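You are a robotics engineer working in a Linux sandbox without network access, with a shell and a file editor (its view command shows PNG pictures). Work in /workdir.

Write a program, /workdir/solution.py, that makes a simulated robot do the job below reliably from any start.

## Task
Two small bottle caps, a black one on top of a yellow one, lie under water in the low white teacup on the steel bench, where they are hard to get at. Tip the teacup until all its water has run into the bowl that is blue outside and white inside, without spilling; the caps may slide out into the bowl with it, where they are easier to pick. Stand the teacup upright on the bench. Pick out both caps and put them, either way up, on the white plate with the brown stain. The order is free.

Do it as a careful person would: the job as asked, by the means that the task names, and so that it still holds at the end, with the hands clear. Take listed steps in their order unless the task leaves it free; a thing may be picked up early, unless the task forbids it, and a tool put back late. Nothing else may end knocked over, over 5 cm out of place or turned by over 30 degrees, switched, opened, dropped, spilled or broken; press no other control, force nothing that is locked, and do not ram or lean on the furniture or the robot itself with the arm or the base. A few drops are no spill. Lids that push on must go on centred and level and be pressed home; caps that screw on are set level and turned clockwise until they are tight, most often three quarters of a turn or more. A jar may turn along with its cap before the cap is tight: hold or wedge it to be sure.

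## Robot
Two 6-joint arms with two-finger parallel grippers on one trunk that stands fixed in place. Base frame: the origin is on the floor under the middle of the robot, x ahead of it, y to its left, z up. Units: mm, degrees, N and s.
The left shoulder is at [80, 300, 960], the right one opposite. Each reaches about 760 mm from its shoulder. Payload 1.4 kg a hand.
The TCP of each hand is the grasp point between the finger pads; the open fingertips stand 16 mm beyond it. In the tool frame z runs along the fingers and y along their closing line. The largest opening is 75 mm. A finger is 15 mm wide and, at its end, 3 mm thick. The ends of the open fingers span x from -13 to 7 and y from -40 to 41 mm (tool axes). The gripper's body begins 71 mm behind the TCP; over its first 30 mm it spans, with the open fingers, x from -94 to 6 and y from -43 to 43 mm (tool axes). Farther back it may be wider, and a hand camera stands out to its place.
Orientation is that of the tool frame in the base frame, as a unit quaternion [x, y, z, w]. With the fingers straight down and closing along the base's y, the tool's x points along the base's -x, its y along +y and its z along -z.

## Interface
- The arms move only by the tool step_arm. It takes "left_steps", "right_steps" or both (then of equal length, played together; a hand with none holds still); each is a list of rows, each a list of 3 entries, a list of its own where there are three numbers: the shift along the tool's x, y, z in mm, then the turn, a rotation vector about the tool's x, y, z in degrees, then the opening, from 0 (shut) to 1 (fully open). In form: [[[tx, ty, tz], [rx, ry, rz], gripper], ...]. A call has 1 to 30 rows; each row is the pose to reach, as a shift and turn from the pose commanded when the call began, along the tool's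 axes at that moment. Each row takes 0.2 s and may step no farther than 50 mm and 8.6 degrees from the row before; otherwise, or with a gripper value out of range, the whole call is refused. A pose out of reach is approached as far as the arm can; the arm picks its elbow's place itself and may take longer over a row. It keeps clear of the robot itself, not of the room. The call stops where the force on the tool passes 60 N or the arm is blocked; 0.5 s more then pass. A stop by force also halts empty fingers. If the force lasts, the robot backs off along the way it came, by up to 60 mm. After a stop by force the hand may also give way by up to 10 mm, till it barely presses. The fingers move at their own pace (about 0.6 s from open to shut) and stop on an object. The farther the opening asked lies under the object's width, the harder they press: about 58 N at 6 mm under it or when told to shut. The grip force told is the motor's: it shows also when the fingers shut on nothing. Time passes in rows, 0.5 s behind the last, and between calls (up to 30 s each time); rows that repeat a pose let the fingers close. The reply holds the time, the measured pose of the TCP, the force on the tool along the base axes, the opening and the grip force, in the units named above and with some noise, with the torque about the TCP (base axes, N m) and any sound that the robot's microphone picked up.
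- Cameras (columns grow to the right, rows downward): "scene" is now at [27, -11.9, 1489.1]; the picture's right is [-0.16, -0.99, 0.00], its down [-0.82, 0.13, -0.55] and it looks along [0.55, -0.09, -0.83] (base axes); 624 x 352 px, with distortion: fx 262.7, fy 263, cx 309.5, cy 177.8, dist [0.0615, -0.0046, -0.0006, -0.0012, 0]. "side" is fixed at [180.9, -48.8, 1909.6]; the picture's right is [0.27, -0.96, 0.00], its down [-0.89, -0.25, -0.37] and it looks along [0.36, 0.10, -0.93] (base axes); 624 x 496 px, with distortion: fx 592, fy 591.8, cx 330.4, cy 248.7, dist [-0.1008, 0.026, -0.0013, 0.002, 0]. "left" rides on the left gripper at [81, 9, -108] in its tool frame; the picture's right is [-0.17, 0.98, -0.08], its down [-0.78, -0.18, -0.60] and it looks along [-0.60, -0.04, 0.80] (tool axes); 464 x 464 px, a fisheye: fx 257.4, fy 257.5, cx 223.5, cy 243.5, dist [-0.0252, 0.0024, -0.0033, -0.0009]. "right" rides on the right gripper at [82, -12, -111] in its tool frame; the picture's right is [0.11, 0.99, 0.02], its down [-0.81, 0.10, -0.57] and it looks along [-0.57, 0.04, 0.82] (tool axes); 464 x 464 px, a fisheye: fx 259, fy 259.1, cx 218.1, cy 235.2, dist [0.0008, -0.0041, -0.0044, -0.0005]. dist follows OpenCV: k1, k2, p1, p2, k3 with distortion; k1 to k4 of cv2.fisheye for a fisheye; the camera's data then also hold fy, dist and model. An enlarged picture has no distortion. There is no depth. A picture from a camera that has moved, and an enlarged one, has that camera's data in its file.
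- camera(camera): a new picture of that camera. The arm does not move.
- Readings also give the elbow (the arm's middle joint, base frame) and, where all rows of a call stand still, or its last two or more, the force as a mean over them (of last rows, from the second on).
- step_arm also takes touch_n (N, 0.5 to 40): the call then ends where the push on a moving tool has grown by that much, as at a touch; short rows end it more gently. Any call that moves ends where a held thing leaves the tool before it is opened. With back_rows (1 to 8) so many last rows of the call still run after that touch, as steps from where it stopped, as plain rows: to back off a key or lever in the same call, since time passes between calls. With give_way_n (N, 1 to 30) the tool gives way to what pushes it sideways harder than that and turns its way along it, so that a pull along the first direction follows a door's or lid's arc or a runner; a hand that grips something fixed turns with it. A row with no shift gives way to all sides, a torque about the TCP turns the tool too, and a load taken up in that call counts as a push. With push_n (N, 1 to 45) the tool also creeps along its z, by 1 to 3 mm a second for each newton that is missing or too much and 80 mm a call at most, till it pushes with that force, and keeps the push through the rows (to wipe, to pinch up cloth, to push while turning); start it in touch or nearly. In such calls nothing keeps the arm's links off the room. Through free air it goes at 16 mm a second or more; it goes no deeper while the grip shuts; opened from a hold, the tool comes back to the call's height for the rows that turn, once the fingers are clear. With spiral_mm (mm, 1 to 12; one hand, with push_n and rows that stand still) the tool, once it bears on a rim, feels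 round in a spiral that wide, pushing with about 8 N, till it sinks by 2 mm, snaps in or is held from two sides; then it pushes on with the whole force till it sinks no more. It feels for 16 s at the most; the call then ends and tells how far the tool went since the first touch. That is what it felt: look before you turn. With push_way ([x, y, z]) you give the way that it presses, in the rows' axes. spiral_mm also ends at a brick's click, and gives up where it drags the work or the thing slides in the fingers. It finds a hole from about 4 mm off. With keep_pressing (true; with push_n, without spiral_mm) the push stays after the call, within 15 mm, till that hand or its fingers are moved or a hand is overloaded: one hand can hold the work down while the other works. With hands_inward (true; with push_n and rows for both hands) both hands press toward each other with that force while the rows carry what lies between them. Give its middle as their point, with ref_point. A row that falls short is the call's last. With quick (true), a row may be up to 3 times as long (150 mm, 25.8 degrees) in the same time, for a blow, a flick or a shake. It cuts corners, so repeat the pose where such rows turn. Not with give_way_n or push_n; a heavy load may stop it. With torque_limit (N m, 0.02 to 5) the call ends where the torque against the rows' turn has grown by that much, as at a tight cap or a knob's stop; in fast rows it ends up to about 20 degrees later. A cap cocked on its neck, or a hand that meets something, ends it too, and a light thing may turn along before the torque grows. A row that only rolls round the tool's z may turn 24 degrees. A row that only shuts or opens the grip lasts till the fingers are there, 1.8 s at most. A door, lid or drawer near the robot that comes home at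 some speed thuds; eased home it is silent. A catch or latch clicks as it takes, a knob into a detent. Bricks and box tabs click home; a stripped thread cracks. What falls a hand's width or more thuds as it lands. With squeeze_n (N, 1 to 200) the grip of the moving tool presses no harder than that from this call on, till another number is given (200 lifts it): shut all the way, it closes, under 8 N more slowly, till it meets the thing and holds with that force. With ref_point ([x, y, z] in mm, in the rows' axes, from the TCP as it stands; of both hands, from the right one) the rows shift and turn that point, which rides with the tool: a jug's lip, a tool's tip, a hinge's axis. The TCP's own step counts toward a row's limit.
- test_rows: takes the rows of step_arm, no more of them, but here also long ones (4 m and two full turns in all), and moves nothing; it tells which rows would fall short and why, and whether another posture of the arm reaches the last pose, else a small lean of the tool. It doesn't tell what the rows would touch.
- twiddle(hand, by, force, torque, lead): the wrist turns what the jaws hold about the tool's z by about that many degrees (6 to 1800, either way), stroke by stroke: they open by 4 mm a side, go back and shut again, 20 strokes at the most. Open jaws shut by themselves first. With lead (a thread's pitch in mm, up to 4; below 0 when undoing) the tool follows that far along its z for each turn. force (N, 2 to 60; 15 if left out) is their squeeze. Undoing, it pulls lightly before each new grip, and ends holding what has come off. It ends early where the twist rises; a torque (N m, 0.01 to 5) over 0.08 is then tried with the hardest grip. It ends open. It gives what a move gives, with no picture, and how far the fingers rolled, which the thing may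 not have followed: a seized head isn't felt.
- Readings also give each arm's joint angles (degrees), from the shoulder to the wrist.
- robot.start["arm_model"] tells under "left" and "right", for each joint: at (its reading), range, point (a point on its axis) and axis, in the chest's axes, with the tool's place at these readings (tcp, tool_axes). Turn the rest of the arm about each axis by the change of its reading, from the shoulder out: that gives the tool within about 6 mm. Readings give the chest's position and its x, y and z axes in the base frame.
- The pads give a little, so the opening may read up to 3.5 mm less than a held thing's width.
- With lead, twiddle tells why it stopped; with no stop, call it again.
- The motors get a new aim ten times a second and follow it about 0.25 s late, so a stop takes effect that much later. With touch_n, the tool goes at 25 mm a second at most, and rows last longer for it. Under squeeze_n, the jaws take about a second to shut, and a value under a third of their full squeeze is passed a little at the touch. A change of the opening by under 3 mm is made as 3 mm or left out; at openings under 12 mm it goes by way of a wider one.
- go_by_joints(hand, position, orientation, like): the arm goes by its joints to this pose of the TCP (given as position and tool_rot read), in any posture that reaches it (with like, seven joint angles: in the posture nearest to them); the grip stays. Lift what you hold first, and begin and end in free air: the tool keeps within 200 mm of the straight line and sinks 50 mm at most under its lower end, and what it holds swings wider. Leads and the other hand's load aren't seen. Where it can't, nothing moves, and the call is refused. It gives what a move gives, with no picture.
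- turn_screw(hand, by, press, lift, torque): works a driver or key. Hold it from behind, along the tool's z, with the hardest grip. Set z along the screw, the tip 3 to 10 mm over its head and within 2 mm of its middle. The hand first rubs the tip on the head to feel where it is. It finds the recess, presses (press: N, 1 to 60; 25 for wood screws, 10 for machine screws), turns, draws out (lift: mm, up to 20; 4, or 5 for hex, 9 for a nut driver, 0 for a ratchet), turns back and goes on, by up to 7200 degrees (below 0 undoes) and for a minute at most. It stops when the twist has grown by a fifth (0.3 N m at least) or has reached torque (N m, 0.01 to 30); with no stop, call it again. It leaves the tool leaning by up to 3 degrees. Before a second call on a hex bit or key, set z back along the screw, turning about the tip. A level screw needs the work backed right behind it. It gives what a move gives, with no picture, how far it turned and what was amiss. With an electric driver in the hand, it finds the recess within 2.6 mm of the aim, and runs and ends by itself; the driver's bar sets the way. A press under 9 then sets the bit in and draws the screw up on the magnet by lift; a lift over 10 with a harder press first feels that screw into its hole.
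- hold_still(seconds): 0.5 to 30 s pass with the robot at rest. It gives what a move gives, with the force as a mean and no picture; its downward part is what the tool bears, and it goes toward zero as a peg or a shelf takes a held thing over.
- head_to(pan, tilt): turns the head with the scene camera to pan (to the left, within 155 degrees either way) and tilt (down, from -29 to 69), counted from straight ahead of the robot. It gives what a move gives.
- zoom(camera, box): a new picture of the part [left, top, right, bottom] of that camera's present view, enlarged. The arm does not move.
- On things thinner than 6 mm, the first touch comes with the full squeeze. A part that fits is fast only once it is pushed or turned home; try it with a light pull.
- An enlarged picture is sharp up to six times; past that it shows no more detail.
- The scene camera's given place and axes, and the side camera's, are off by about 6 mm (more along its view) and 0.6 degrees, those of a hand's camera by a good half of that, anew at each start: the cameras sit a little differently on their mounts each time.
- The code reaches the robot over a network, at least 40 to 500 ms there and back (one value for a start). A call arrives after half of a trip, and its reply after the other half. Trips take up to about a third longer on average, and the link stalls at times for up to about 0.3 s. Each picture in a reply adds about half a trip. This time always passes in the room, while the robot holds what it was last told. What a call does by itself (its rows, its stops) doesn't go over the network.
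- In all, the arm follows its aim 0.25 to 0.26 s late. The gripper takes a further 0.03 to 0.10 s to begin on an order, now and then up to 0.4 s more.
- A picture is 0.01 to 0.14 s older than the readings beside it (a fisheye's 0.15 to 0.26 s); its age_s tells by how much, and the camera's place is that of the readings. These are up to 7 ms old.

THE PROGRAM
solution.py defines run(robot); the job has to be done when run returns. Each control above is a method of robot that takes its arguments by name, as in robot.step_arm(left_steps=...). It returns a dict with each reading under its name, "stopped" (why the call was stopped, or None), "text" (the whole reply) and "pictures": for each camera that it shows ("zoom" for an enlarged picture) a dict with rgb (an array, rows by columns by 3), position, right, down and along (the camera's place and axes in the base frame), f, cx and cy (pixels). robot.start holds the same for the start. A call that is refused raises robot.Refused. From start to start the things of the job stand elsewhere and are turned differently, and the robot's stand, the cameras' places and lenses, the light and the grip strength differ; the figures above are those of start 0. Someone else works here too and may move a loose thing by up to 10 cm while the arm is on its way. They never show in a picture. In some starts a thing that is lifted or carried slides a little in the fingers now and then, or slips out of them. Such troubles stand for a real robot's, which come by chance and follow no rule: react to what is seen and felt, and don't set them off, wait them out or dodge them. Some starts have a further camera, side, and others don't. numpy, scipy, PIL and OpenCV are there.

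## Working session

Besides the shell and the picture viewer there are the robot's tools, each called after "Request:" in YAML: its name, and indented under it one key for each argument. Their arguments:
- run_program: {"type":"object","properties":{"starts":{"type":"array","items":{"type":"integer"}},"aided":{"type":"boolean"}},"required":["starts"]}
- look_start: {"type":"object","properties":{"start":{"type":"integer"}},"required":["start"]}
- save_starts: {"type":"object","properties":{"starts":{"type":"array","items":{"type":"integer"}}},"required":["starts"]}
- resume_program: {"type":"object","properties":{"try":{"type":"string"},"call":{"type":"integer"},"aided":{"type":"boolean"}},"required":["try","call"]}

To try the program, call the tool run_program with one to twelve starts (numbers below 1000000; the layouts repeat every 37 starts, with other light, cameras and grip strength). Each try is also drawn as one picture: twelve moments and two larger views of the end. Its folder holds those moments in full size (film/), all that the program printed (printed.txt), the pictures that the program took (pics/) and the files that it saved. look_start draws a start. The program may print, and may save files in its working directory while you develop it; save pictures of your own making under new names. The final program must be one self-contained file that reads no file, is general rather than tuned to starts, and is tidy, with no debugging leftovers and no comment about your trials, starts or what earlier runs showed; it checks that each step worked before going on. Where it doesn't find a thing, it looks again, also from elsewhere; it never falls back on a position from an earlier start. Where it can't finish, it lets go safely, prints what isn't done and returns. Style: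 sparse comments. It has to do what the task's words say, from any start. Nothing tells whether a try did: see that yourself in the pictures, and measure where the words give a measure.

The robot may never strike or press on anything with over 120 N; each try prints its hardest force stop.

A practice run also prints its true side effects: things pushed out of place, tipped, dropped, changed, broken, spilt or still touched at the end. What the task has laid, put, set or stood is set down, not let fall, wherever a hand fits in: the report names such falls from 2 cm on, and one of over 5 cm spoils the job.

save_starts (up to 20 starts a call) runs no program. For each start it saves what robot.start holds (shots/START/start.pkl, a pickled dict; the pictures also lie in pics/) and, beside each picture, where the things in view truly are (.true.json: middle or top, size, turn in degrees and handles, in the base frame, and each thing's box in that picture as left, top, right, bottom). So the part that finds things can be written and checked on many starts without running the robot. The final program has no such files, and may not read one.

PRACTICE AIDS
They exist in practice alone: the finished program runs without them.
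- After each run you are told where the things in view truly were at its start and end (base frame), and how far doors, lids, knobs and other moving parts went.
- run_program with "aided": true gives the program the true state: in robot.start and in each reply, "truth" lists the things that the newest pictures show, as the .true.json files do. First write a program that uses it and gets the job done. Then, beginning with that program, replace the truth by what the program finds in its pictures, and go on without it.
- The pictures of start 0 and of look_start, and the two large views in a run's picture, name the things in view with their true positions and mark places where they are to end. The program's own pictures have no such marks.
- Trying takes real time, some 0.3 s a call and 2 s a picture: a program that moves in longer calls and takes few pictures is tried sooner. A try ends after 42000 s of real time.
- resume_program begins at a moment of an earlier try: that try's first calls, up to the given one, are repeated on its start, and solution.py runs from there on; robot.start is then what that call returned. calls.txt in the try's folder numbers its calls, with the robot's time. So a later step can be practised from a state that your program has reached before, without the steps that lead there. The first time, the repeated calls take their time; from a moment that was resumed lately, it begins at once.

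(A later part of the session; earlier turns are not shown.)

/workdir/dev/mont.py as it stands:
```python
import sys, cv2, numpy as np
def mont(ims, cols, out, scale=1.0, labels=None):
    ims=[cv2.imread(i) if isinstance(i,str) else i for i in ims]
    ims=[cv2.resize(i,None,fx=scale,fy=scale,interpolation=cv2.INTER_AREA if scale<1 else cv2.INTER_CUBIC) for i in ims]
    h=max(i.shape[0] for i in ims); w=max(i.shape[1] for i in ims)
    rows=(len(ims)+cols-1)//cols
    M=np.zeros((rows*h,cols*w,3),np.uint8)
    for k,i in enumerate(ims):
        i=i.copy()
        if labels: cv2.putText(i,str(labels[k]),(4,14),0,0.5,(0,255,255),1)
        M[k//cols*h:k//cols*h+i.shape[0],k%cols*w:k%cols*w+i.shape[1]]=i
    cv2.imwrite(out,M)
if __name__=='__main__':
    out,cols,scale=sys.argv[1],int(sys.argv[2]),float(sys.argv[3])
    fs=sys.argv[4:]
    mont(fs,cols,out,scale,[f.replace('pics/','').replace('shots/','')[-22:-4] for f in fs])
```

View /tmp/a.png

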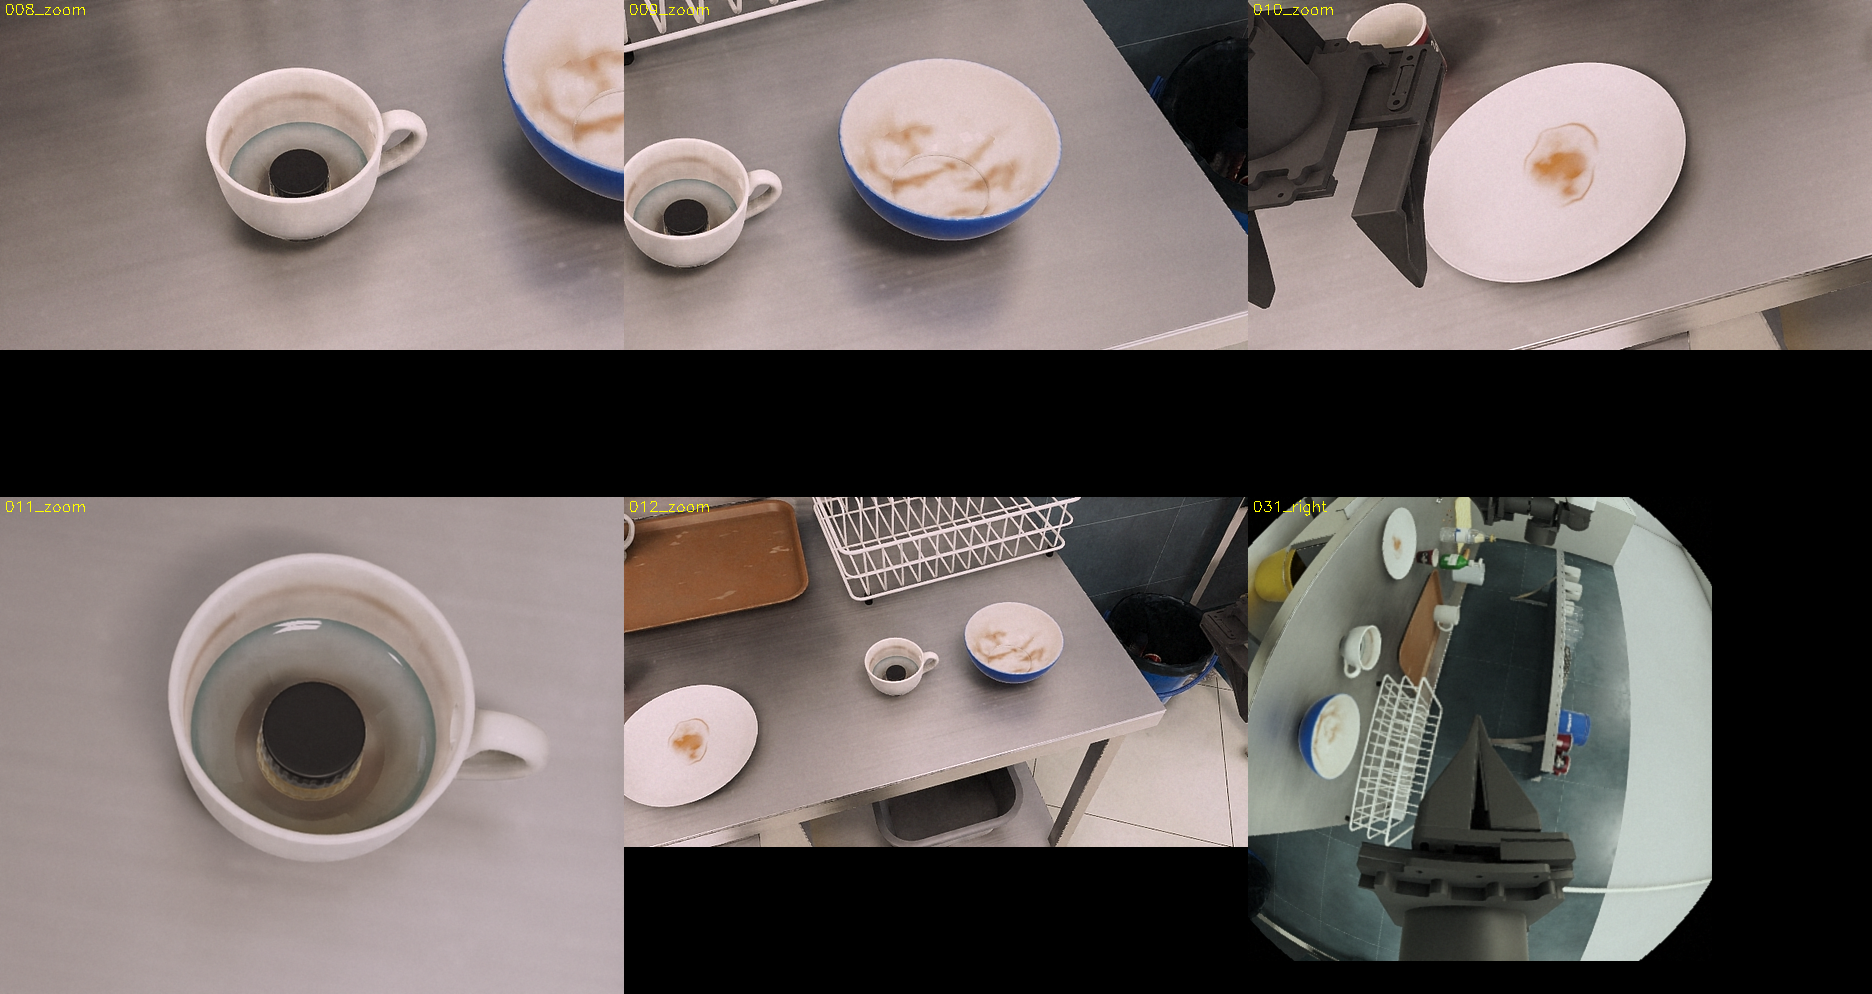

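```bash
cd /workdir; cat > dev/base.py <<'E'
import numpy as np, cv2, pickle
from scipy.spatial.transform import Rotation as Rot
from scipy.optimize import least_squares

UP = np.array([0., 0., 1.])
DOWN_TOOL = np.diag([-1., 1., -1.])

def unit(v):
    v = np.asarray(v, float)
    return v / np.linalg.norm(v, axis=-1, keepdims=True)

def turn(axis, degrees):
    return Rot.from_rotvec(unit(axis) * np.radians(degrees)).as_matrix()

def rotvec(R):
    return Rot.from_matrix(R).as_rotvec(degrees=True)

def heading(deg):
    return np.array([np.cos(np.radians(deg)), np.sin(np.radians(deg)), 0.])

class View:
    def __init__(self, pic):
        self.rgb = np.ascontiguousarray(pic['rgb'])
        self.h, self.w = self.rgb.shape[:2]
        self.p = np.array(pic['position'], float)
        self.R = np.array([pic['right'], pic['down'], pic['along']], float).T
        self.f = np.array([pic['f'], pic.get('fy', pic['f'])])
        self.c = np.array([pic['cx'], pic['cy']])
        self.k = pic.get('dist')
        self.fisheye = self.k is not None and pic.get('model') == 'fisheye'

    def project(self, P):
        X = (np.asarray(P, float) - self.p) @ self.R
        k = self.k
        if self.fisheye:
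            r = np.maximum(np.hypot(X[..., 0], X[..., 1]), 1e-9)
            t = np.arctan2(r, X[..., 2]); t2 = np.minimum(t * t, 2.0)
            u = X[..., :2] * (t * (1 + t2 * (k[0] + t2 * (k[1] + t2 * (k[2] + t2 * k[3])))) / r)[..., None]
        else:
            u = X[..., :2] / np.maximum(X[..., 2:], 1e-3)
            if k is not None:
                x, y = u[..., 0], u[..., 1]
                r2 = np.minimum(x * x + y * y, 4.0)
                g = 1 + r2 * (k[0] + r2 * (k[1] + r2 * k[4]))
                u = np.stack([x * g + 2 * k[2] * x * y + k[3] * (r2 + 2 * x * x),
                              y * g + k[2] * (r2 + 2 * y * y) + 2 * k[3] * x * y], -1)
        return u * self.f + self.c

    def rays(self, px):
        px = np.asarray(px, float)
        u = (px - self.c) / self.f
        k = self.k
        if self.fisheye:
            r = np.maximum(np.linalg.norm(u, axis=-1, keepdims=True), 1e-9)
            t = r.copy()
            for _ in range(8):
                t2 = np.minimum(t * t, 2.0)
                t = r / (1 + t2 * (k[0] + t2 * (k[1] + t2 * (k[2] + t2 * k[3]))))
            d = np.concatenate([u / r * np.sin(t), np.cos(t)], -1)
        else:
            if k is not None:
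                u = cv2.undistortPoints(u.reshape(-1, 1, 2), np.eye(3), np.array(k, float)).reshape(u.shape)
            d = unit(np.concatenate([u, np.ones_like(u[..., :1])], -1))
        return d @ self.R.T

    def on_level(self, px, z):
        d = self.rays(px)
        return self.p + d * ((z - self.p[2]) / d[..., 2:])

class Kin:
    def __init__(self, model, chest):
        self.q0 = np.array(model['at'], float)[[0, 1, 3, 4, 5, 6]]
        self.range = np.array(model['range'], float)[[0, 1, 3, 4, 5, 6]]
        P = np.array(model['point'], float)[[0, 1, 3, 4, 5, 6]] + chest
        A = np.array(model['axis'], float)[[0, 1, 3, 4, 5, 6]]
        tcp = np.array(model['tcp']) + chest
        R = np.array(model['tool_axes'], float).T
        self.P, self.A, self.tcp, self.R0 = P, A, tcp, R
        wrist = P[5] + A[5] * ((P[4] - P[5]) @ A[5])
        self.wrist = R.T @ (wrist - tcp)
        self.hub = np.array([P[0][0], P[0][1], P[1][2]])
        self.lengths = [np.linalg.norm(b - a) for a, b in zip([self.hub, P[1], P[2], P[3]], [P[1], P[2], P[3], wrist])]
        n = A[1]; d = unit(wrist - P[3])
        self.sign = np.array([np.sign(A[0][2]), 1, 1, 1, np.sign(A[4] @ np.cross(d, n)), np.sign(A[5] @ R[:, 2])])
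        self.zero = np.zeros(6)
        self.zero = self.q0 - self.joints(tcp, R)

    def joints(self, p, R):
        l0, l1, l2, l3 = self.lengths
        w = p + R @ self.wrist - self.hub
        a1 = np.arctan2(w[..., 1], w[..., 0])
        out = np.stack([np.cos(a1), np.sin(a1), 0 * a1], -1)
        n = np.cross(UP, out)
        z = R[..., :, 2]
        dot = lambda a, b: (a * b).sum(-1)
        pitch = np.arctan2(-z[..., 2], dot(z, out))
        a5 = np.arcsin(np.clip(dot(z, n), -1, 1))
        a6 = np.arctan2(dot(R[..., :, 0], n), dot(R[..., :, 1], n))
        r = dot(w, out) - l0 - l3 * np.cos(pitch)
        h = -w[..., 2] - l3 * np.sin(pitch)
        c = (r * r + h * h - l1 * l1 - l2 * l2) / (2 * l1 * l2)
        a3 = np.arccos(np.clip(c, -1, 1)) - np.maximum(c - 1, 0)
        a2 = np.arctan2(h, r) - np.arctan2(l2 * np.sin(a3), l1 + l2 * np.cos(a3))
        return self.zero + self.sign * np.degrees(np.stack([a1, a2, a3, pitch - a2 - a3, a5, a6], -1))

    def margin(self, p, R):
        q = self.joints(p, R)
        return np.minimum(q - self.range[:, 0], self.range[:, 1] - q).min(-1)

    def fk(self, q):
        p, R = self.tcp.copy(), self.R0.copy()
        for j in range(5, -1, -1):
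            M = turn(self.A[j], q[j] - self.q0[j])
            p = self.P[j] + M @ (p - self.P[j]); R = M @ R
        return p, R

class Arm:
    def __init__(s, robot, side, model=None):
        s.robot = robot; s.side = side
        st = robot.start
        s.kin = Kin((model or st['arm_model'])[side], np.array(st['chest position']))
        s.read(st)
        s.cp, s.cR = s.p.copy(), s.R.copy(); s.g = 1.0 if s.gap > 70 else 0.0
        s.verbose = True
    def read(s, r):
        s.p = np.array(r[s.side + '_position'], float); s.R = Rot.from_quat(r[s.side + '_tool_rot']).as_matrix()
        s.gap = r[s.side + '_finger_gap']; s.F = np.array(r[s.side + '_ft_force']); s.q = np.array(r[s.side + '_joint angles'])[[0, 1, 3, 4, 5, 6]]
    def rows(s, poses, g=None, **kw):
        g = s.g if g is None else g
        for i in range(0, len(poses), 30):
            part = poses[i:i + 30]
            rows = [[(s.cR.T @ (p - s.cp)).tolist(), rotvec(s.cR.T @ R).tolist(), g] for p, R in part]
            r = s.robot.step_arm(**{s.side + '_steps': rows}, **kw)
            s.read(r); s.g = g
            short = [k + str(v) for k, v in r.items() if 'out of reach' in k]
            p, R = part[-1]
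            extra = [l for l in r['text'].split('\n') if not l.startswith(('left_', 'right_', 'time_s', 'chest', 'head pan')) and 'joints allow' not in l]
            if s.verbose: print(s.side[0], r['time_s'], np.round(p), 'err', np.round(s.p - p, 1), np.round(rotvec(s.R @ R.T), 1), 'F', s.F, 'q', np.round(s.q), 'gap', s.gap, r[s.side + '_grip_force'], r['stopped'] or '', extra or '')
            if r['stopped'] or short:
                s.cp, s.cR = s.p.copy(), s.R.copy(); break
            s.cp, s.cR = np.array(p, float), R
        return r
    def go(s, p=None, R=None, g=None, v=35, w=7, hold=0, **kw):
        p = s.cp if p is None else np.array(p, float); R = s.cR if R is None else R
        d = p - s.cp; rv = rotvec(R @ s.cR.T)
        n = int(max(1, np.ceil(np.linalg.norm(d) / v), np.ceil(np.linalg.norm(rv) / w)))
        poses = [(s.cp + d * k / n, Rot.from_rotvec(rv * k / n, degrees=True).as_matrix() @ s.cR) for k in range(1, n + 1)]
        return s.rows(poses + poses[-1:] * hold, g, **kw)

def zoom(robot, cam, view, P, radius):
    u = view.project(P); h = radius / np.linalg.norm(np.array(P) - view.p) * view.f[0]
    r = robot.zoom(camera=cam, box=[int(u[0] - h), int(u[1] - h), int(u[0] + h), int(u[1] + h)])
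    return View(r['pictures']['zoom'])
def snap(robot, cam):
    return View(robot.camera(camera=cam)['pictures'][cam])
np.set_printoptions(suppress=True, linewidth=200, precision=2)
E
cat > dev/t1.py <<'E'
from base import *
d=pickle.load(open('/workdir/shots/0/start.pkl','rb'))
for side in ['left','right']:
    K=Kin(d['arm_model'][side],np.array(d['chest position']))
    print(K.wrist,K.lengths,K.sign,K.zero)
    for q in [[-34.6,-20,101,88.5,20,-77],[20,40,70,30,130,50]]:
        p,R=K.fk(q); print(p,K.joints(p,R))
E
cd dev; python3 t1.py
cat > exp.py <<'E'
def run(robot):
    T={t['name']:t for t in robot.start['truth']}
    A=Arm(robot,'right')
    A.go(A.cp+[0,0,110],DOWN_TOOL)
    robot.head_to(pan=-15,tilt=50)
    sc=snap(robot,'scene'); sd=View(robot.start['pictures']['side'])
    A.go([400,-200,1050],turn([0,1,0],-45)@DOWN_TOOL)
    R0=turn(UP,70)@turn([0,1,0],-90)@DOWN_TOOL
    W=np.array([300,-130,1200.])
    log=[]
    for g in [1,0]:
      for roll in ([-100,-60,-15,30,75,110] if g else [110,75,30,-15,-60,-100]):
        R=R0@turn(UP,roll); p=W-R@A.kin.wrist
        A.go(p,R,g=g,hold=2)
        c=p+R@[-20,0,-70]
        v1=zoom(robot,'scene',sc,c,130); v2=zoom(robot,'side',sd,c,130)
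        log.append((g,A.p,A.R,A.q,v1.__dict__,v2.__dict__))
    pickle.dump(log,open('grip.pkl','wb'))
E
cat base.py exp.py > ../solution.py
```

```text
[ -44.     -0.01 -166.33] [np.float64(19.999999999999993), np.float64(264.011211883132), np.float64(252.3088187123075), np.float64(73.97352010897511)] [-1.  1.  1.  1.  1. -1.] [  0.01  90.02  13.75 -13.76  90.     0.  ]
[ 291.78  287.63 1135.67] [-34.58 -20.01 101.02  88.47  20.01 -76.97]
[616.08 183.87 945.93] [ 20.    39.99  70.01  29.99 130.    50.  ]
[ -44.05    0.02 -166.25] [np.float64(20.00024999843751), np.float64(264.03545216504534), np.float64(252.25401879851196), np.float64(73.97318186194067)] [ 1.  1.  1.  1. -1.  1.] [ -0.    89.99  13.75 -13.74  90.     0.  ]
[ 291.8  -287.99 1135.63] [-34.6  -20.   101.    88.48  20.   -76.99]
[ 616.05 -183.98  945.81] [ 20.    40.    69.99  30.01 130.    50.  ]
```

Request:
run_program:
  starts: [0]
  aided: true

```text
start 0: the program ran to its end; ended at 39 s after 40 calls; force stops 0; side effects: none; picture: runs/004_start0/film.png
truly, at the start (base frame, mm): used teacup middle [533.0, -52.0, 882.0], turned -84.0 degrees; used bowl middle [540.0, -223.0, 885.0], turned 98.0 degrees; steel bench top top [694.0, 401.0, 851.0], turned -84.0 degrees; drink bottle cap middle [531.0, -40.0, 877.0], turned -84.0 degrees; used plate middle [471.0, 267.0, 861.0], turned -48.0 degrees; steel bench drawer middle [526.0, 382.0, 709.0], slid to 0.0 (shut 0.0, open 605.0); used paper cup middle [599.0, 400.0, 880.0], turned -110.0 degrees; used teaspoon middle [472.0, 684.0, 858.0], turned -89.0 degrees; used fork middle [394.0, 730.0, 862.0], turned -84.0 degrees
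truly, at the end (base frame, mm): used teacup middle [533.0, -52.0, 882.0], turned -84.0 degrees; used bowl middle [540.0, -223.0, 885.0], turned 98.0 degrees; steel bench top top [694.0, 401.0, 851.0], turned -84.0 degrees; drink bottle cap middle [531.0, -40.0, 877.0], turned -84.0 degrees; used plate middle [471.0, 267.0, 861.0], turned -48.0 degrees; steel bench drawer middle [526.0, 382.0, 709.0], slid to 0.0 (shut 0.0, open 605.0); used paper cup middle [599.0, 400.0, 880.0], turned -110.0 degrees; used teaspoon middle [472.0, 684.0, 858.0], turned -89.0 degrees; used fork middle [394.0, 730.0, 862.0], turned -84.0 degrees
truly, parts that move: steel bench drawer slides from 0 (shut) to 605 (open) mm: 0 at the start, 0 to 0 on the way, 0 at the end
r 1.4 [ 398. -297.  995.] err [-1.4  0.6 -4.6] [0.3 0.7 0.2] F [-2.9 -0.6 -3.6] q [ 0. 25. 71. 84. 90.  0.] gap 75.0 0.1  
r 4.9 [ 400. -200. 1050.] err [ 0.   0.3 -1.4] [0.1 0.6 0. ] F [3.7 2.  2.2] q [ 21. -10. 106.  41. 105.  16.] gap 75.0 0.1  
r 10.1 [ 398.   11. 1208.] err [-2.4 -1.   0.5] [ 0.4 -0.  -0.3] F [-3.2 -0.6 -2.3] q [  36.  -12.  120.  -19.   56. -100.] gap 75.0 0.1  
r 12.7 [ 393.   13. 1178.] err [-2.6 -0.1 -0.1] [-0.1 -0.3  0. ] F [-2.7 -1.2 -2.5] q [ 36. -12. 120. -18.  56. -60.] gap 75.0 0.2  
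r 15.6 [ 368.   22. 1157.] err [-2.2 -0.2  1.4] [-0.1 -0.4  0.1] F [-1.8 -1.1 -0.5] q [ 36. -12. 119. -18.  55. -15.] gap 75.0 0.0  
r 18.5 [ 336.   34. 1162.] err [-1.1 -0.2  2.9] [ 0.  -0.7  0.2] F [ 0.1 -0.4  0.1] q [ 35. -12. 119. -18.  55.  30.] gap 75.0 0.0  
r 21.3 [ 317.   41. 1189.] err [-0.7 -0.2  1.3] [-0.2 -0.4  0.2] F [ 0.  -1.  -0.2] q [ 35. -11. 119. -18.  55.  75.] gap 75.0 0.1  
r 23.6 [ 318.   40. 1215.] err [-0.7 -0.7  2.2] [ 0.1 -0.6  0.2] F [ 0.3 -0.5  0.6] q [ 35. -11. 119. -18.  55. 110.] gap 75.0 0.1  
r 25.6 [ 318.   40. 1215.] err [-0.7 -0.7  2.4] [ 0.2 -0.3  0.2] F [ 1.4 -0.6  0.8] q [ 35. -11. 119. -18.  55. 110.] gap 0.0 44.4  
r 28.0 [ 317.   41. 1189.] err [-0.8 -0.1  2.2] [0.2 0.1 0.3] F [0.8 0.1 0.6] q [ 35. -11. 119. -18.  55.  75.] gap 0.0 44.6  
r 30.8 [ 336.   34. 1162.] err [-1.1 -0.1  2.4] [0.2 0.1 0.3] F [0.7 0.5 1.1] q [ 35. -11. 119. -18.  55.  30.] gap 0.0 44.2  
r 33.5 [ 368.   22. 1157.] err [-1.   0.3  1.6] [-0.   0.3  0.2] F [0.3 0.  1. ] q [ 35. -11. 119. -17.  55. -15.] gap 0.0 44.2  
r 36.3 [ 393.   13. 1178.] err [-0.7  0.6  1.5] [0.2 0.3 0.1] F [1.  0.5 1. ] q [ 35. -11. 119. -18.  55. -60.] gap 0.0 43.8  
r 38.9 [ 398.   11. 1208.] err [-0.8  0.8 -0.3] [-0.   0.2  0.1] F [0.  0.5 0.2] q [  36.  -11.  119.  -18.   55. -100.] gap 0.0 44.0
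```

```bash
cd /workdir/dev; cat > t2.py <<'E'
from base import *
from mont import mont
log=pickle.load(open('/workdir/runs/004_start0/grip.pkl','rb'))
ims=[]
for i,which in [(0,5),(1,5),(2,5),(3,5),(4,5),(5,5),(7,5),(9,5)]:
    g,p,R,q,*vs=log[i]
    v=View.__new__(View); v.__dict__=log[i][which]
    im=(255*(v.rgb[...,::-1]/255.)**0.6).astype(np.uint8).copy()
    def line(a,b,c):
        u=v.project(p+np.array([a,b])@R.T); cv2.line(im,tuple(np.int32(u[0])),tuple(np.int32(u[1])),c,1)
    line([0,0,0],[20,0,0],(0,0,255)); line([0,-37.5,0],[0,37.5,0],(0,255,0)); line([0,0,0],[0,0,16],(255,0,0))
    line([-44,0,-166],[-44,0,-71],(255,255,0))
    for a,b in [((-94,-43),(6,-43)),((6,-43),(6,43)),((6,43),(-94,43)),((-94,43),(-94,-43))]: line([*a,-71],[*b,-71],(0,255,255))
    ims.append(im[:,70:560])
mont(ims,4,'/tmp/a.png')
E
python3 t2.py
```

```text
(no output)
```

View /tmp/a.png

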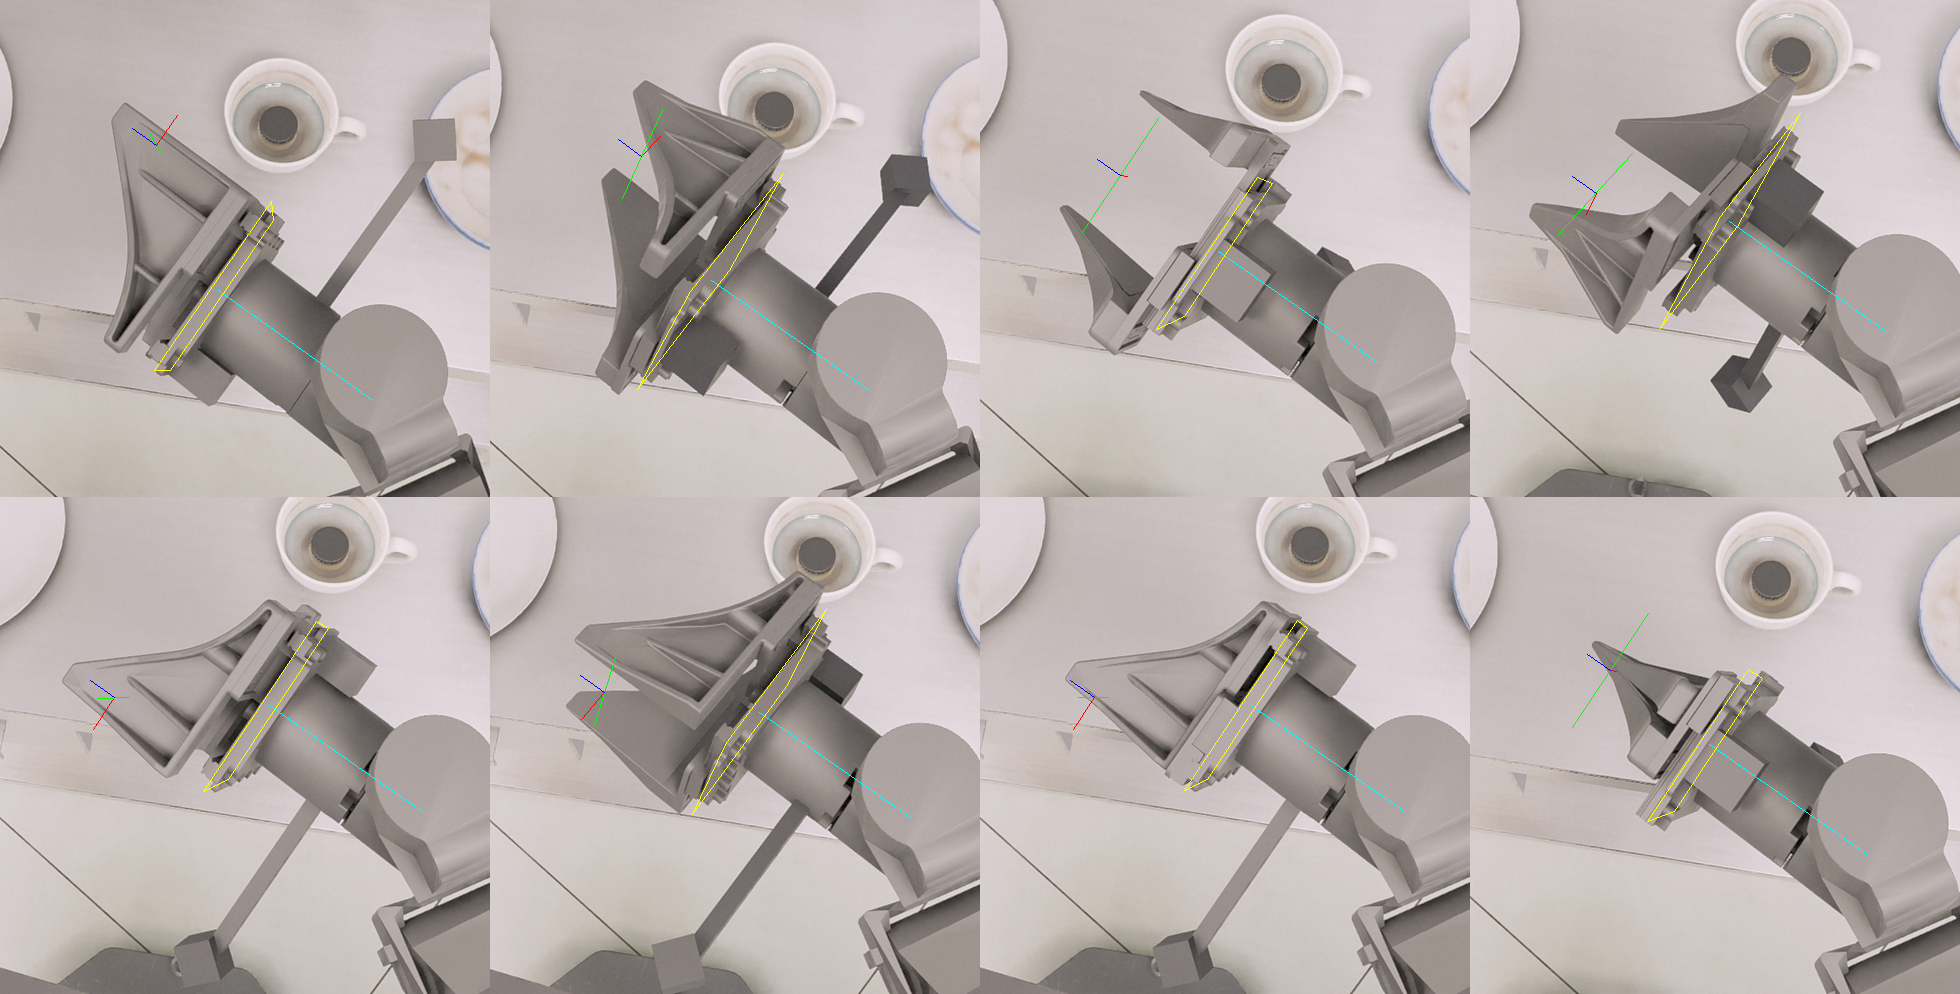

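```bash
cd /workdir/dev; cat >> base.py <<'E'
import builtins
def print(*a):
    with open('log.txt','a') as f: builtins.print(*a,file=f)
E
sed -i 's/^def print(\*a):/def logprint(*a):/' base.py
cat > exp.py <<'E'
print=logprint
def run(robot):
    T={t['name']:t for t in robot.start['truth']}
    A=Arm(robot,'right')
    A.go(A.cp+[0,0,110],DOWN_TOOL)
    c=T['used teacup']; hd=unit((np.array(c['handles'][0])-c['centre'])*[1,1,0]); bz=c['foot_top_z'][0]
    cup=np.array(c['centre'])-13*hd; cup[2]=bz
    bowl=np.array(T['used bowl']['centre']); bowl[2]=bz
    plate=np.array(T['used plate']['centre']); plate[2]=bz
    log=[]
    def look(name,targets=()):
        r=robot.camera(camera='right'); v=View(r['pictures']['right'])
        zs=[zoom(robot,'right',v,P,rad).__dict__ for P,rad in targets]
        log.append(dict(name=name,p=A.p,R=A.R,q=A.q,v=v.__dict__,z=zs,truth=r['truth']))
    def tool(az,lean): return turn(UP,az)@turn([0,1,0],-lean)@DOWN_TOOL
    A.go([400,-150,bz+150],tool(5,40),hold=2); look('wide')
    A.go([cup[0]-140,cup[1]-14,bz+110],tool(6,75),hold=2); look('cupside',[(cup+[0,0,30]+10*hd,80)])
    A.go([bowl[0]-150,bowl[1]-14,bz+110],tool(6,72),hold=2); look('bowlside',[(bowl+[0,0,30],100)])
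    A.go([400,-150,bz+150],tool(30,40),hold=2)
    A.go([380,60,bz+150],tool(50,50),hold=2); look('plate',[(plate,130)])
    haz=np.degrees(np.arctan2(hd[1],hd[0]))
    R=tool(haz+180,30)
    G=cup+hd*66+UP*45
    A.go(G-90*R[:,2]+UP*30,R,hold=2); look('pre90',[(cup+[0,0,30]+10*hd,80)])
    A.go(G-50*R[:,2],R,hold=2); look('pre50',[(cup+[0,0,30]+10*hd,80)])
    A.go(G-90*R[:,2]+UP*30,R)
    A.go(cup+[30,0,140],tool(25,0),hold=2); look('cuptop',[(cup+[0,0,30]+10*hd,80)])
    for az in [-60,10,80]:
        A.go(bowl+[0,0,130],tool(az,12),hold=2); look('bowltop',[(bowl+[0,0,30],100)])
        A.go(bowl+[0,0,70],tool(az,12),hold=2); look('bowltop2')
        A.go(bowl+[0,0,120],tool(az,12))
    pickle.dump(log,open('views.pkl','wb'))
E
cat base.py exp.py > ../solution.py
```

```text
(no output)
```

Request:
run_program:
  starts: [0]
  aided: true

```text
start 0: the program ran to its end; ended at 39 s after 41 calls; force stops 0; side effects: none; picture: runs/005_start0/film.png
truly, at the start (base frame, mm): used teacup middle [533.0, -52.0, 882.0], turned -84.0 degrees; used bowl middle [540.0, -223.0, 885.0], turned 98.0 degrees; steel bench top top [694.0, 401.0, 851.0], turned -84.0 degrees; drink bottle cap middle [531.0, -40.0, 877.0], turned -84.0 degrees; used plate middle [471.0, 267.0, 861.0], turned -48.0 degrees; steel bench drawer middle [526.0, 382.0, 709.0], slid to 0.0 (shut 0.0, open 605.0); used paper cup middle [599.0, 400.0, 880.0], turned -110.0 degrees; used teaspoon middle [472.0, 684.0, 858.0], turned -89.0 degrees; used fork middle [394.0, 730.0, 862.0], turned -84.0 degrees
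truly, at the end (base frame, mm): used teacup middle [533.0, -52.0, 882.0], turned -84.0 degrees; used bowl middle [540.0, -223.0, 885.0], turned 98.0 degrees; steel bench top top [694.0, 401.0, 851.0], turned -84.0 degrees; drink bottle cap middle [531.0, -40.0, 877.0], turned -84.0 degrees; used plate middle [471.0, 267.0, 861.0], turned -48.0 degrees; steel bench drawer middle [526.0, 382.0, 709.0], slid to 0.0 (shut 0.0, open 605.0); used paper cup middle [599.0, 400.0, 880.0], turned -110.0 degrees; dish rack middle [904.0, -166.0, 916.0], turned -79.0 degrees; used teaspoon middle [472.0, 684.0, 858.0], turned -89.0 degrees; used fork middle [394.0, 730.0, 862.0], turned -84.0 degrees
truly, parts that move: steel bench drawer slides from 0 (shut) to 605 (open) mm: 0 at the start, 0 to 0 on the way, 0 at the end
```

```bash
cd /workdir/runs; cd $(ls -d *_start0 | tail -1); pwd; cut -c1-250 log.txt; python3 ../../dev/mont.py /tmp/a.png 5 0.8 $(ls pics/*_right.png | tail -n +2)
```

```text
/workdir/runs/005_start0
r 1.4 [ 398. -297.  995.] err [-1.6  0.4 -5. ] [0.5 0.8 0.2] F [-4.  -0.2 -3.8] q [ 0. 25. 71. 84. 90.  0.] gap 75.0 0.1  
r 3.6 [ 400. -150. 1001.] err [-0.9  1.2 -2.4] [0.1 0.8 0.3] F [3.5 0.7 2. ] q [ 28.  -3. 108.  37. 104.  18.] gap 75.0 0.0  
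r 6.0 [392. -53. 961.] err [0.6 1.3 3.8] [0.8 0.2 0.1] F [ 0.  -0.1  1.7] q [ 52.   0. 139. -28. 133.  16.] gap 75.0 0.0  
r 8.5 [ 390. -237.  961.] err [1.3 1.7 3.7] [ 0.3 -0.9 -0.3] F [ 2.5  1.4 -0.7] q [ 15. -28. 159. -24.  99.   3.] gap 75.0 0.0  
r 11.1 [ 400. -150. 1001.] err [-1.6 -1.9 -0.9] [ 0.2 -0.3 -0.5] F [-3.9 -1.9 -2.6] q [ 22.  -5. 112.  34.  85.  -6.] gap 75.0 0.1  
r 13.5 [ 380.   60. 1001.] err [-2.5 -2.5 -0.3] [-0.   0.4  0.1] F [-2.5 -3.4 -1.9] q [48. 12. 99. 20. 88. -1.] gap 75.0 0.1  
r 15.9 [ 544. -149. 1004.] err [-30.3  38.4   2.5] [ 3.8 -2.  -8.8] F [2.8 0.8 2.2] q [ 17.  49.  30.  87.  59. -68.] gap 75.0 0.1  ['right hand out of reach, approached as far as the arm can: row 7 (row 7: joint 4 at its end (1 is at the shoulder); 
r 17.3 [ 542. -129.  939.] err [-21.8  13.1  41.5] [ 2.5 -1.2 -5.8] F [-5.2  0.1 -1.1] q [ 16.  52.  29.  88.  59. -72.] gap 75.0 0.2  ['right hand out of reach, approached as far as the arm can: row 2 (row 2: joint 4 at its end (1 is at the shoulder
r 18.4 [ 544. -149. 1004.] err [-24.2  33.1 -23. ] [ 2.5 -1.2 -5.8] F [-0.7  0.8 -0.5] q [ 16.  52.  29.  88.  59. -72.] gap 75.0 0.0  ['right hand out of reach, approached as far as the arm can: row 1 (row 1: joint 4 at its end (1 is at the shoulder
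r 19.2 [562. -39. 991.] err [-39.  -76.4  -8.2] [ 26.7 -19.   61. ] F [-8.3 -2.5 -3.2] q [ 17.  53.  27.  88.  61. -68.] gap 75.0 0.1  ['right hand out of reach, approached as far as the arm can: row 1 (row 1: joint 4 at its end (1 is at the shoulder
r 24.0 [ 540. -223.  981.] err [-3.4 23.7 -1.8] [ 1.  -5.  26.5] F [1.7 0.6 0.7] q [11. 53. 26. 87. 97. 44.] gap 75.0 0.0  ['right hand out of reach, approached as far as the arm can: row 19 (row 19: joint 4 at its end (1 is at the shoulder); short b
r 26.2 [ 540. -223.  921.] err [-2.  -1.6  4. ] [-0.1 -0.   0. ] F [-0.9  0.5  1.1] q [  8.  55.  36.  85. 101.  68.] gap 75.0 0.1  
r 27.3 [ 540. -223.  971.] err [ -2.9  -2.4 -42.5] [-0.2  0.5 -0.3] F [7.7 1.1 2. ] q [  8.  56.  33.  87. 101.  68.] gap 75.0 0.0  ['right hand out of reach, approached as far as the arm can: row 1 (row 1: joint 4 at its end (1 is at the shoulder); 
r 29.1 [ 540. -223.  981.] err [ -0.6  -4.5 -24.7] [  0.   -1.5 -38.8] F [ 1.3 -0.7  0.8] q [ 8. 56. 26. 87. 98. 36.] gap 75.0 0.0  ['right hand out of reach, approached as far as the arm can: row 6 (row 6: joint 4 at its end (1 is at the shoulder); 
r 31.8 [ 540. -223.  921.] err [-5.5  0.  -7.6] [-0.2  2.  -0.3] F [ 3.8 -0.3  0.9] q [ 9. 54. 40. 76. 90. -0.] gap 75.0 0.0  
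r 33.0 [ 540. -223.  971.] err [ -1.2   0.4 -19.7] [ 0.2 -0.1 -0.4] F [ 2.2 -0.2  0.2] q [ 9. 58. 23. 87. 90. -0.] gap 75.0 0.2  ['right hand out of reach, approached as far as the arm can: row 2 (row 2: joint 4 at its end (1 is at the shoulder); sho
r 34.3 [ 540. -223.  981.] err [  1.1   0.6 -27.2] [  0.6  -0.7 -57.4] F [-0.6 -0.1 -0.6] q [  9.  58.  22.  87.  87. -13.] gap 75.0 0.0  ['right hand out of reach, approached as far as the arm can: row 3 (row 3: joint 4 at its end (1 is at the shoul
r 37.4 [ 540. -223.  921.] err [-8.4 -1.6 -1.7] [-0.3  1.7 -0. ] F [-2.7  0.3 -1.3] q [ 10.  55.  36.  86.  79. -70.] gap 75.0 0.1  
r 38.6 [ 540. -223.  971.] err [ -9.   -1.5 -44.5] [-0.3  1.4  0. ] F [-4.6  0.1 -1.1] q [ 10.  55.  35.  87.  79. -70.] gap 75.0 0.1  ['right hand out of reach, approached as far as the arm can: row 1 (row 1: joint 4 at its end (1 is at the shoulder
```

View /tmp/a.png

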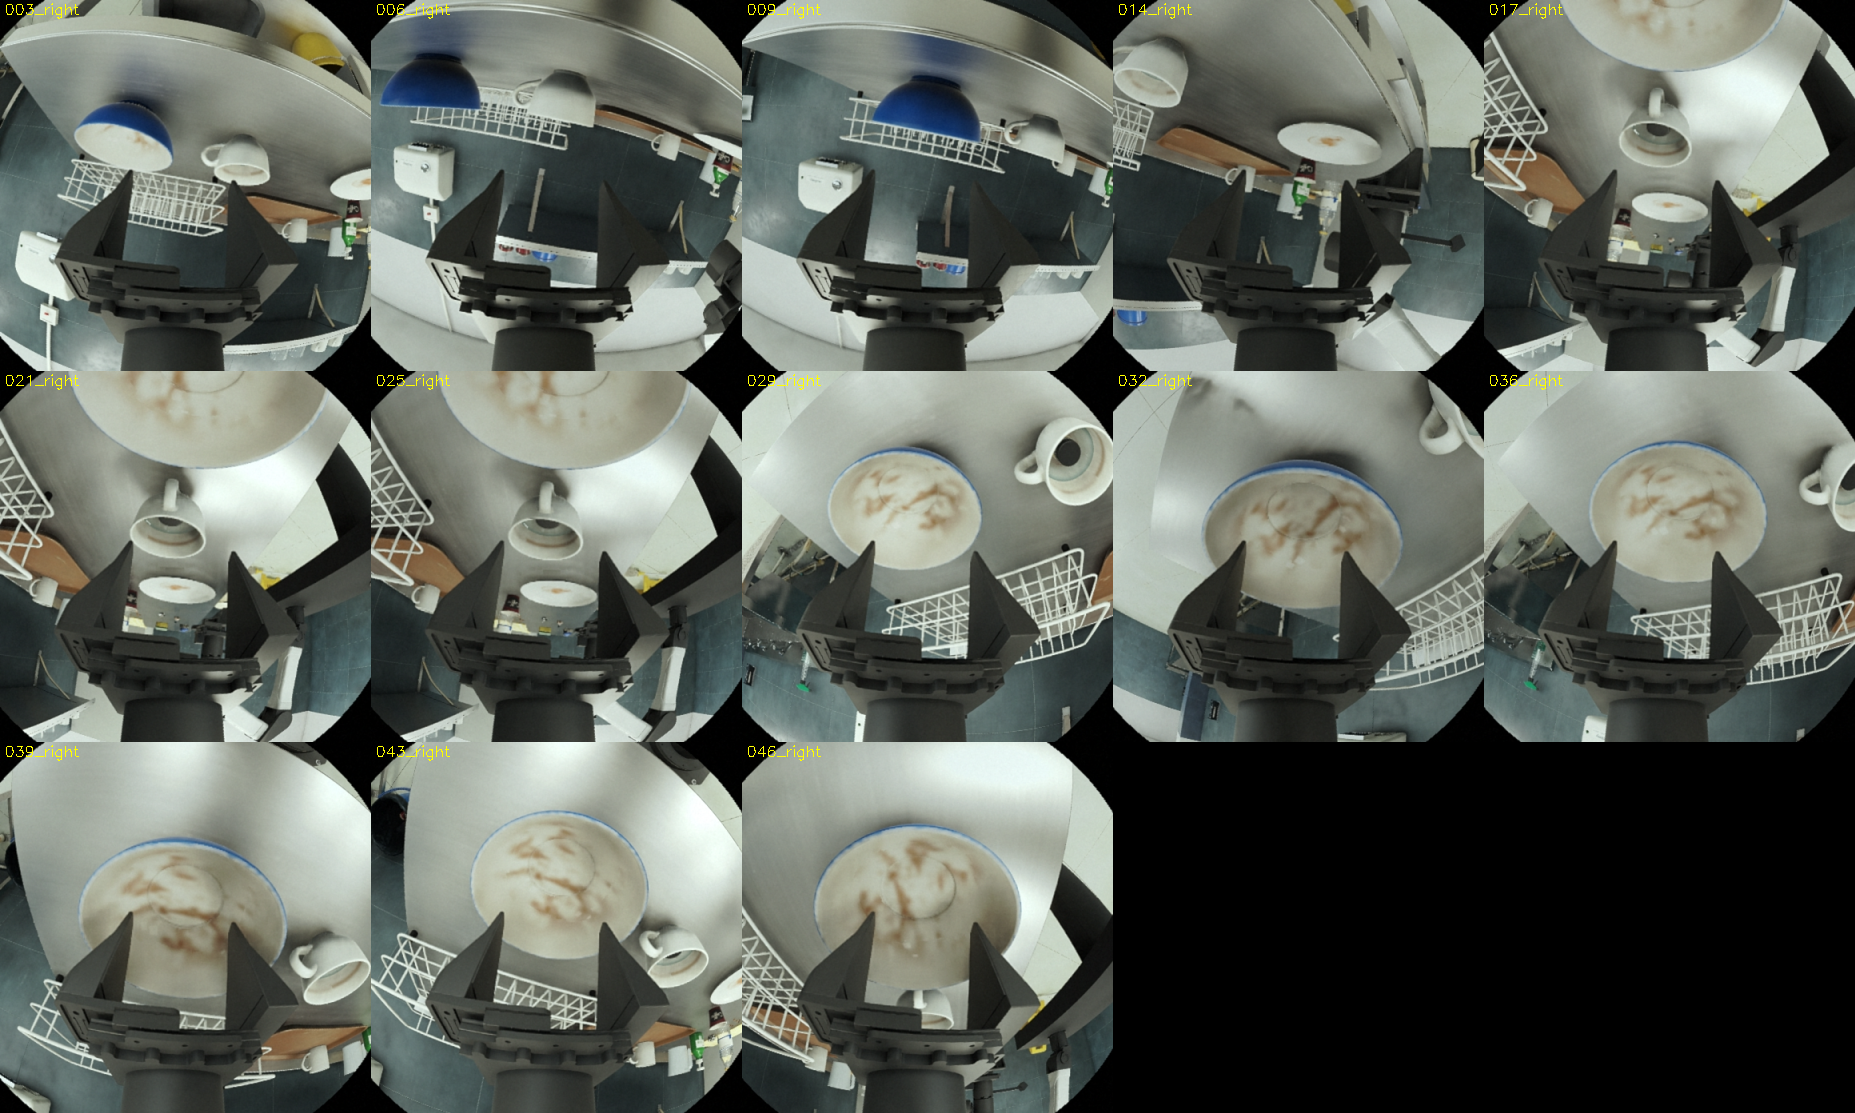

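```bash
cd /workdir/dev; cat > t3.py <<'E'
from base import *
from mont import mont
d=pickle.load(open('/workdir/shots/0/start.pkl','rb'))
K=Kin(d['arm_model']['right'],np.array(d['chest position']))
for roll in [0,90]:
  print('roll',roll,'min outward pitch; cols r=',list(range(300,760,50)))
  for h in [20,50,100,150,200]:
    row=[]
    for r in range(300,760,50):
        ok=[a for a in range(-60,150) if K.margin(np.array([60+r,-300,850+h]),turn([0,1,0],-a)@DOWN_TOOL@turn(UP,roll))>3]
        row.append('%4d..%-4d'%(min(ok),max(ok)) if ok else '    --    ')
    print(h,''.join(row))
log=pickle.load(open('/workdir/runs/005_start0/views.pkl','rb'))
ims=[]
for l in log:
    if l['name'] in ('cupside','bowlside','plate','pre50'):
        im=l['z'][0]['rgb'][::-1,::-1,::-1]; ims.append(im.copy())
mont(ims,4,'/tmp/a.png')
E
python3 t3.py
```

```text
roll 0 min outward pitch; cols r= [300, 350, 400, 450, 500, 550, 600, 650, 700, 750]
20  -27..64   -19..78   -11..80    -2..84     8..88    15..92    26..98    38..105   50..131   65..122 
50  -22..68   -15..82    -7..84     1..87    10..91    17..95    28..100   40..107   52..136   66..125 
100  -12..78    -7..89     0..92     7..94    16..96    22..100   33..105   43..111   55..144   69..130 
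150   -2..88     2..98     7..99    14..100   22..103   27..106   38..110   48..116   60..148   73..134 
200    9..100   12..108   16..107   21..107   29..109   34..111   44..115   54..121   65..149   79..136 
roll 90 min outward pitch; cols r= [300, 350, 400, 450, 500, 550, 600, 650, 700, 750]
20  -29..56   -22..71   -16..74    -9..78    -1..83     9..89    16..95    28..105   40..120   56..110 
50  -24..60   -18..75   -12..78    -5..82     2..86    12..91    18..98    30..107   42..126   57..113 
100  -14..69   -10..83    -5..85     1..88     7..92    16..96    23..102   34..111   46..133   60..118 
150   -4..79    -1..92     3..93     8..95    14..98    22..102   28..107   38..115   50..137   65..122 
200    7..90     8..100   11..100   15..102   21..104   28..108   34..113   44..149   56..140   70..124 
```

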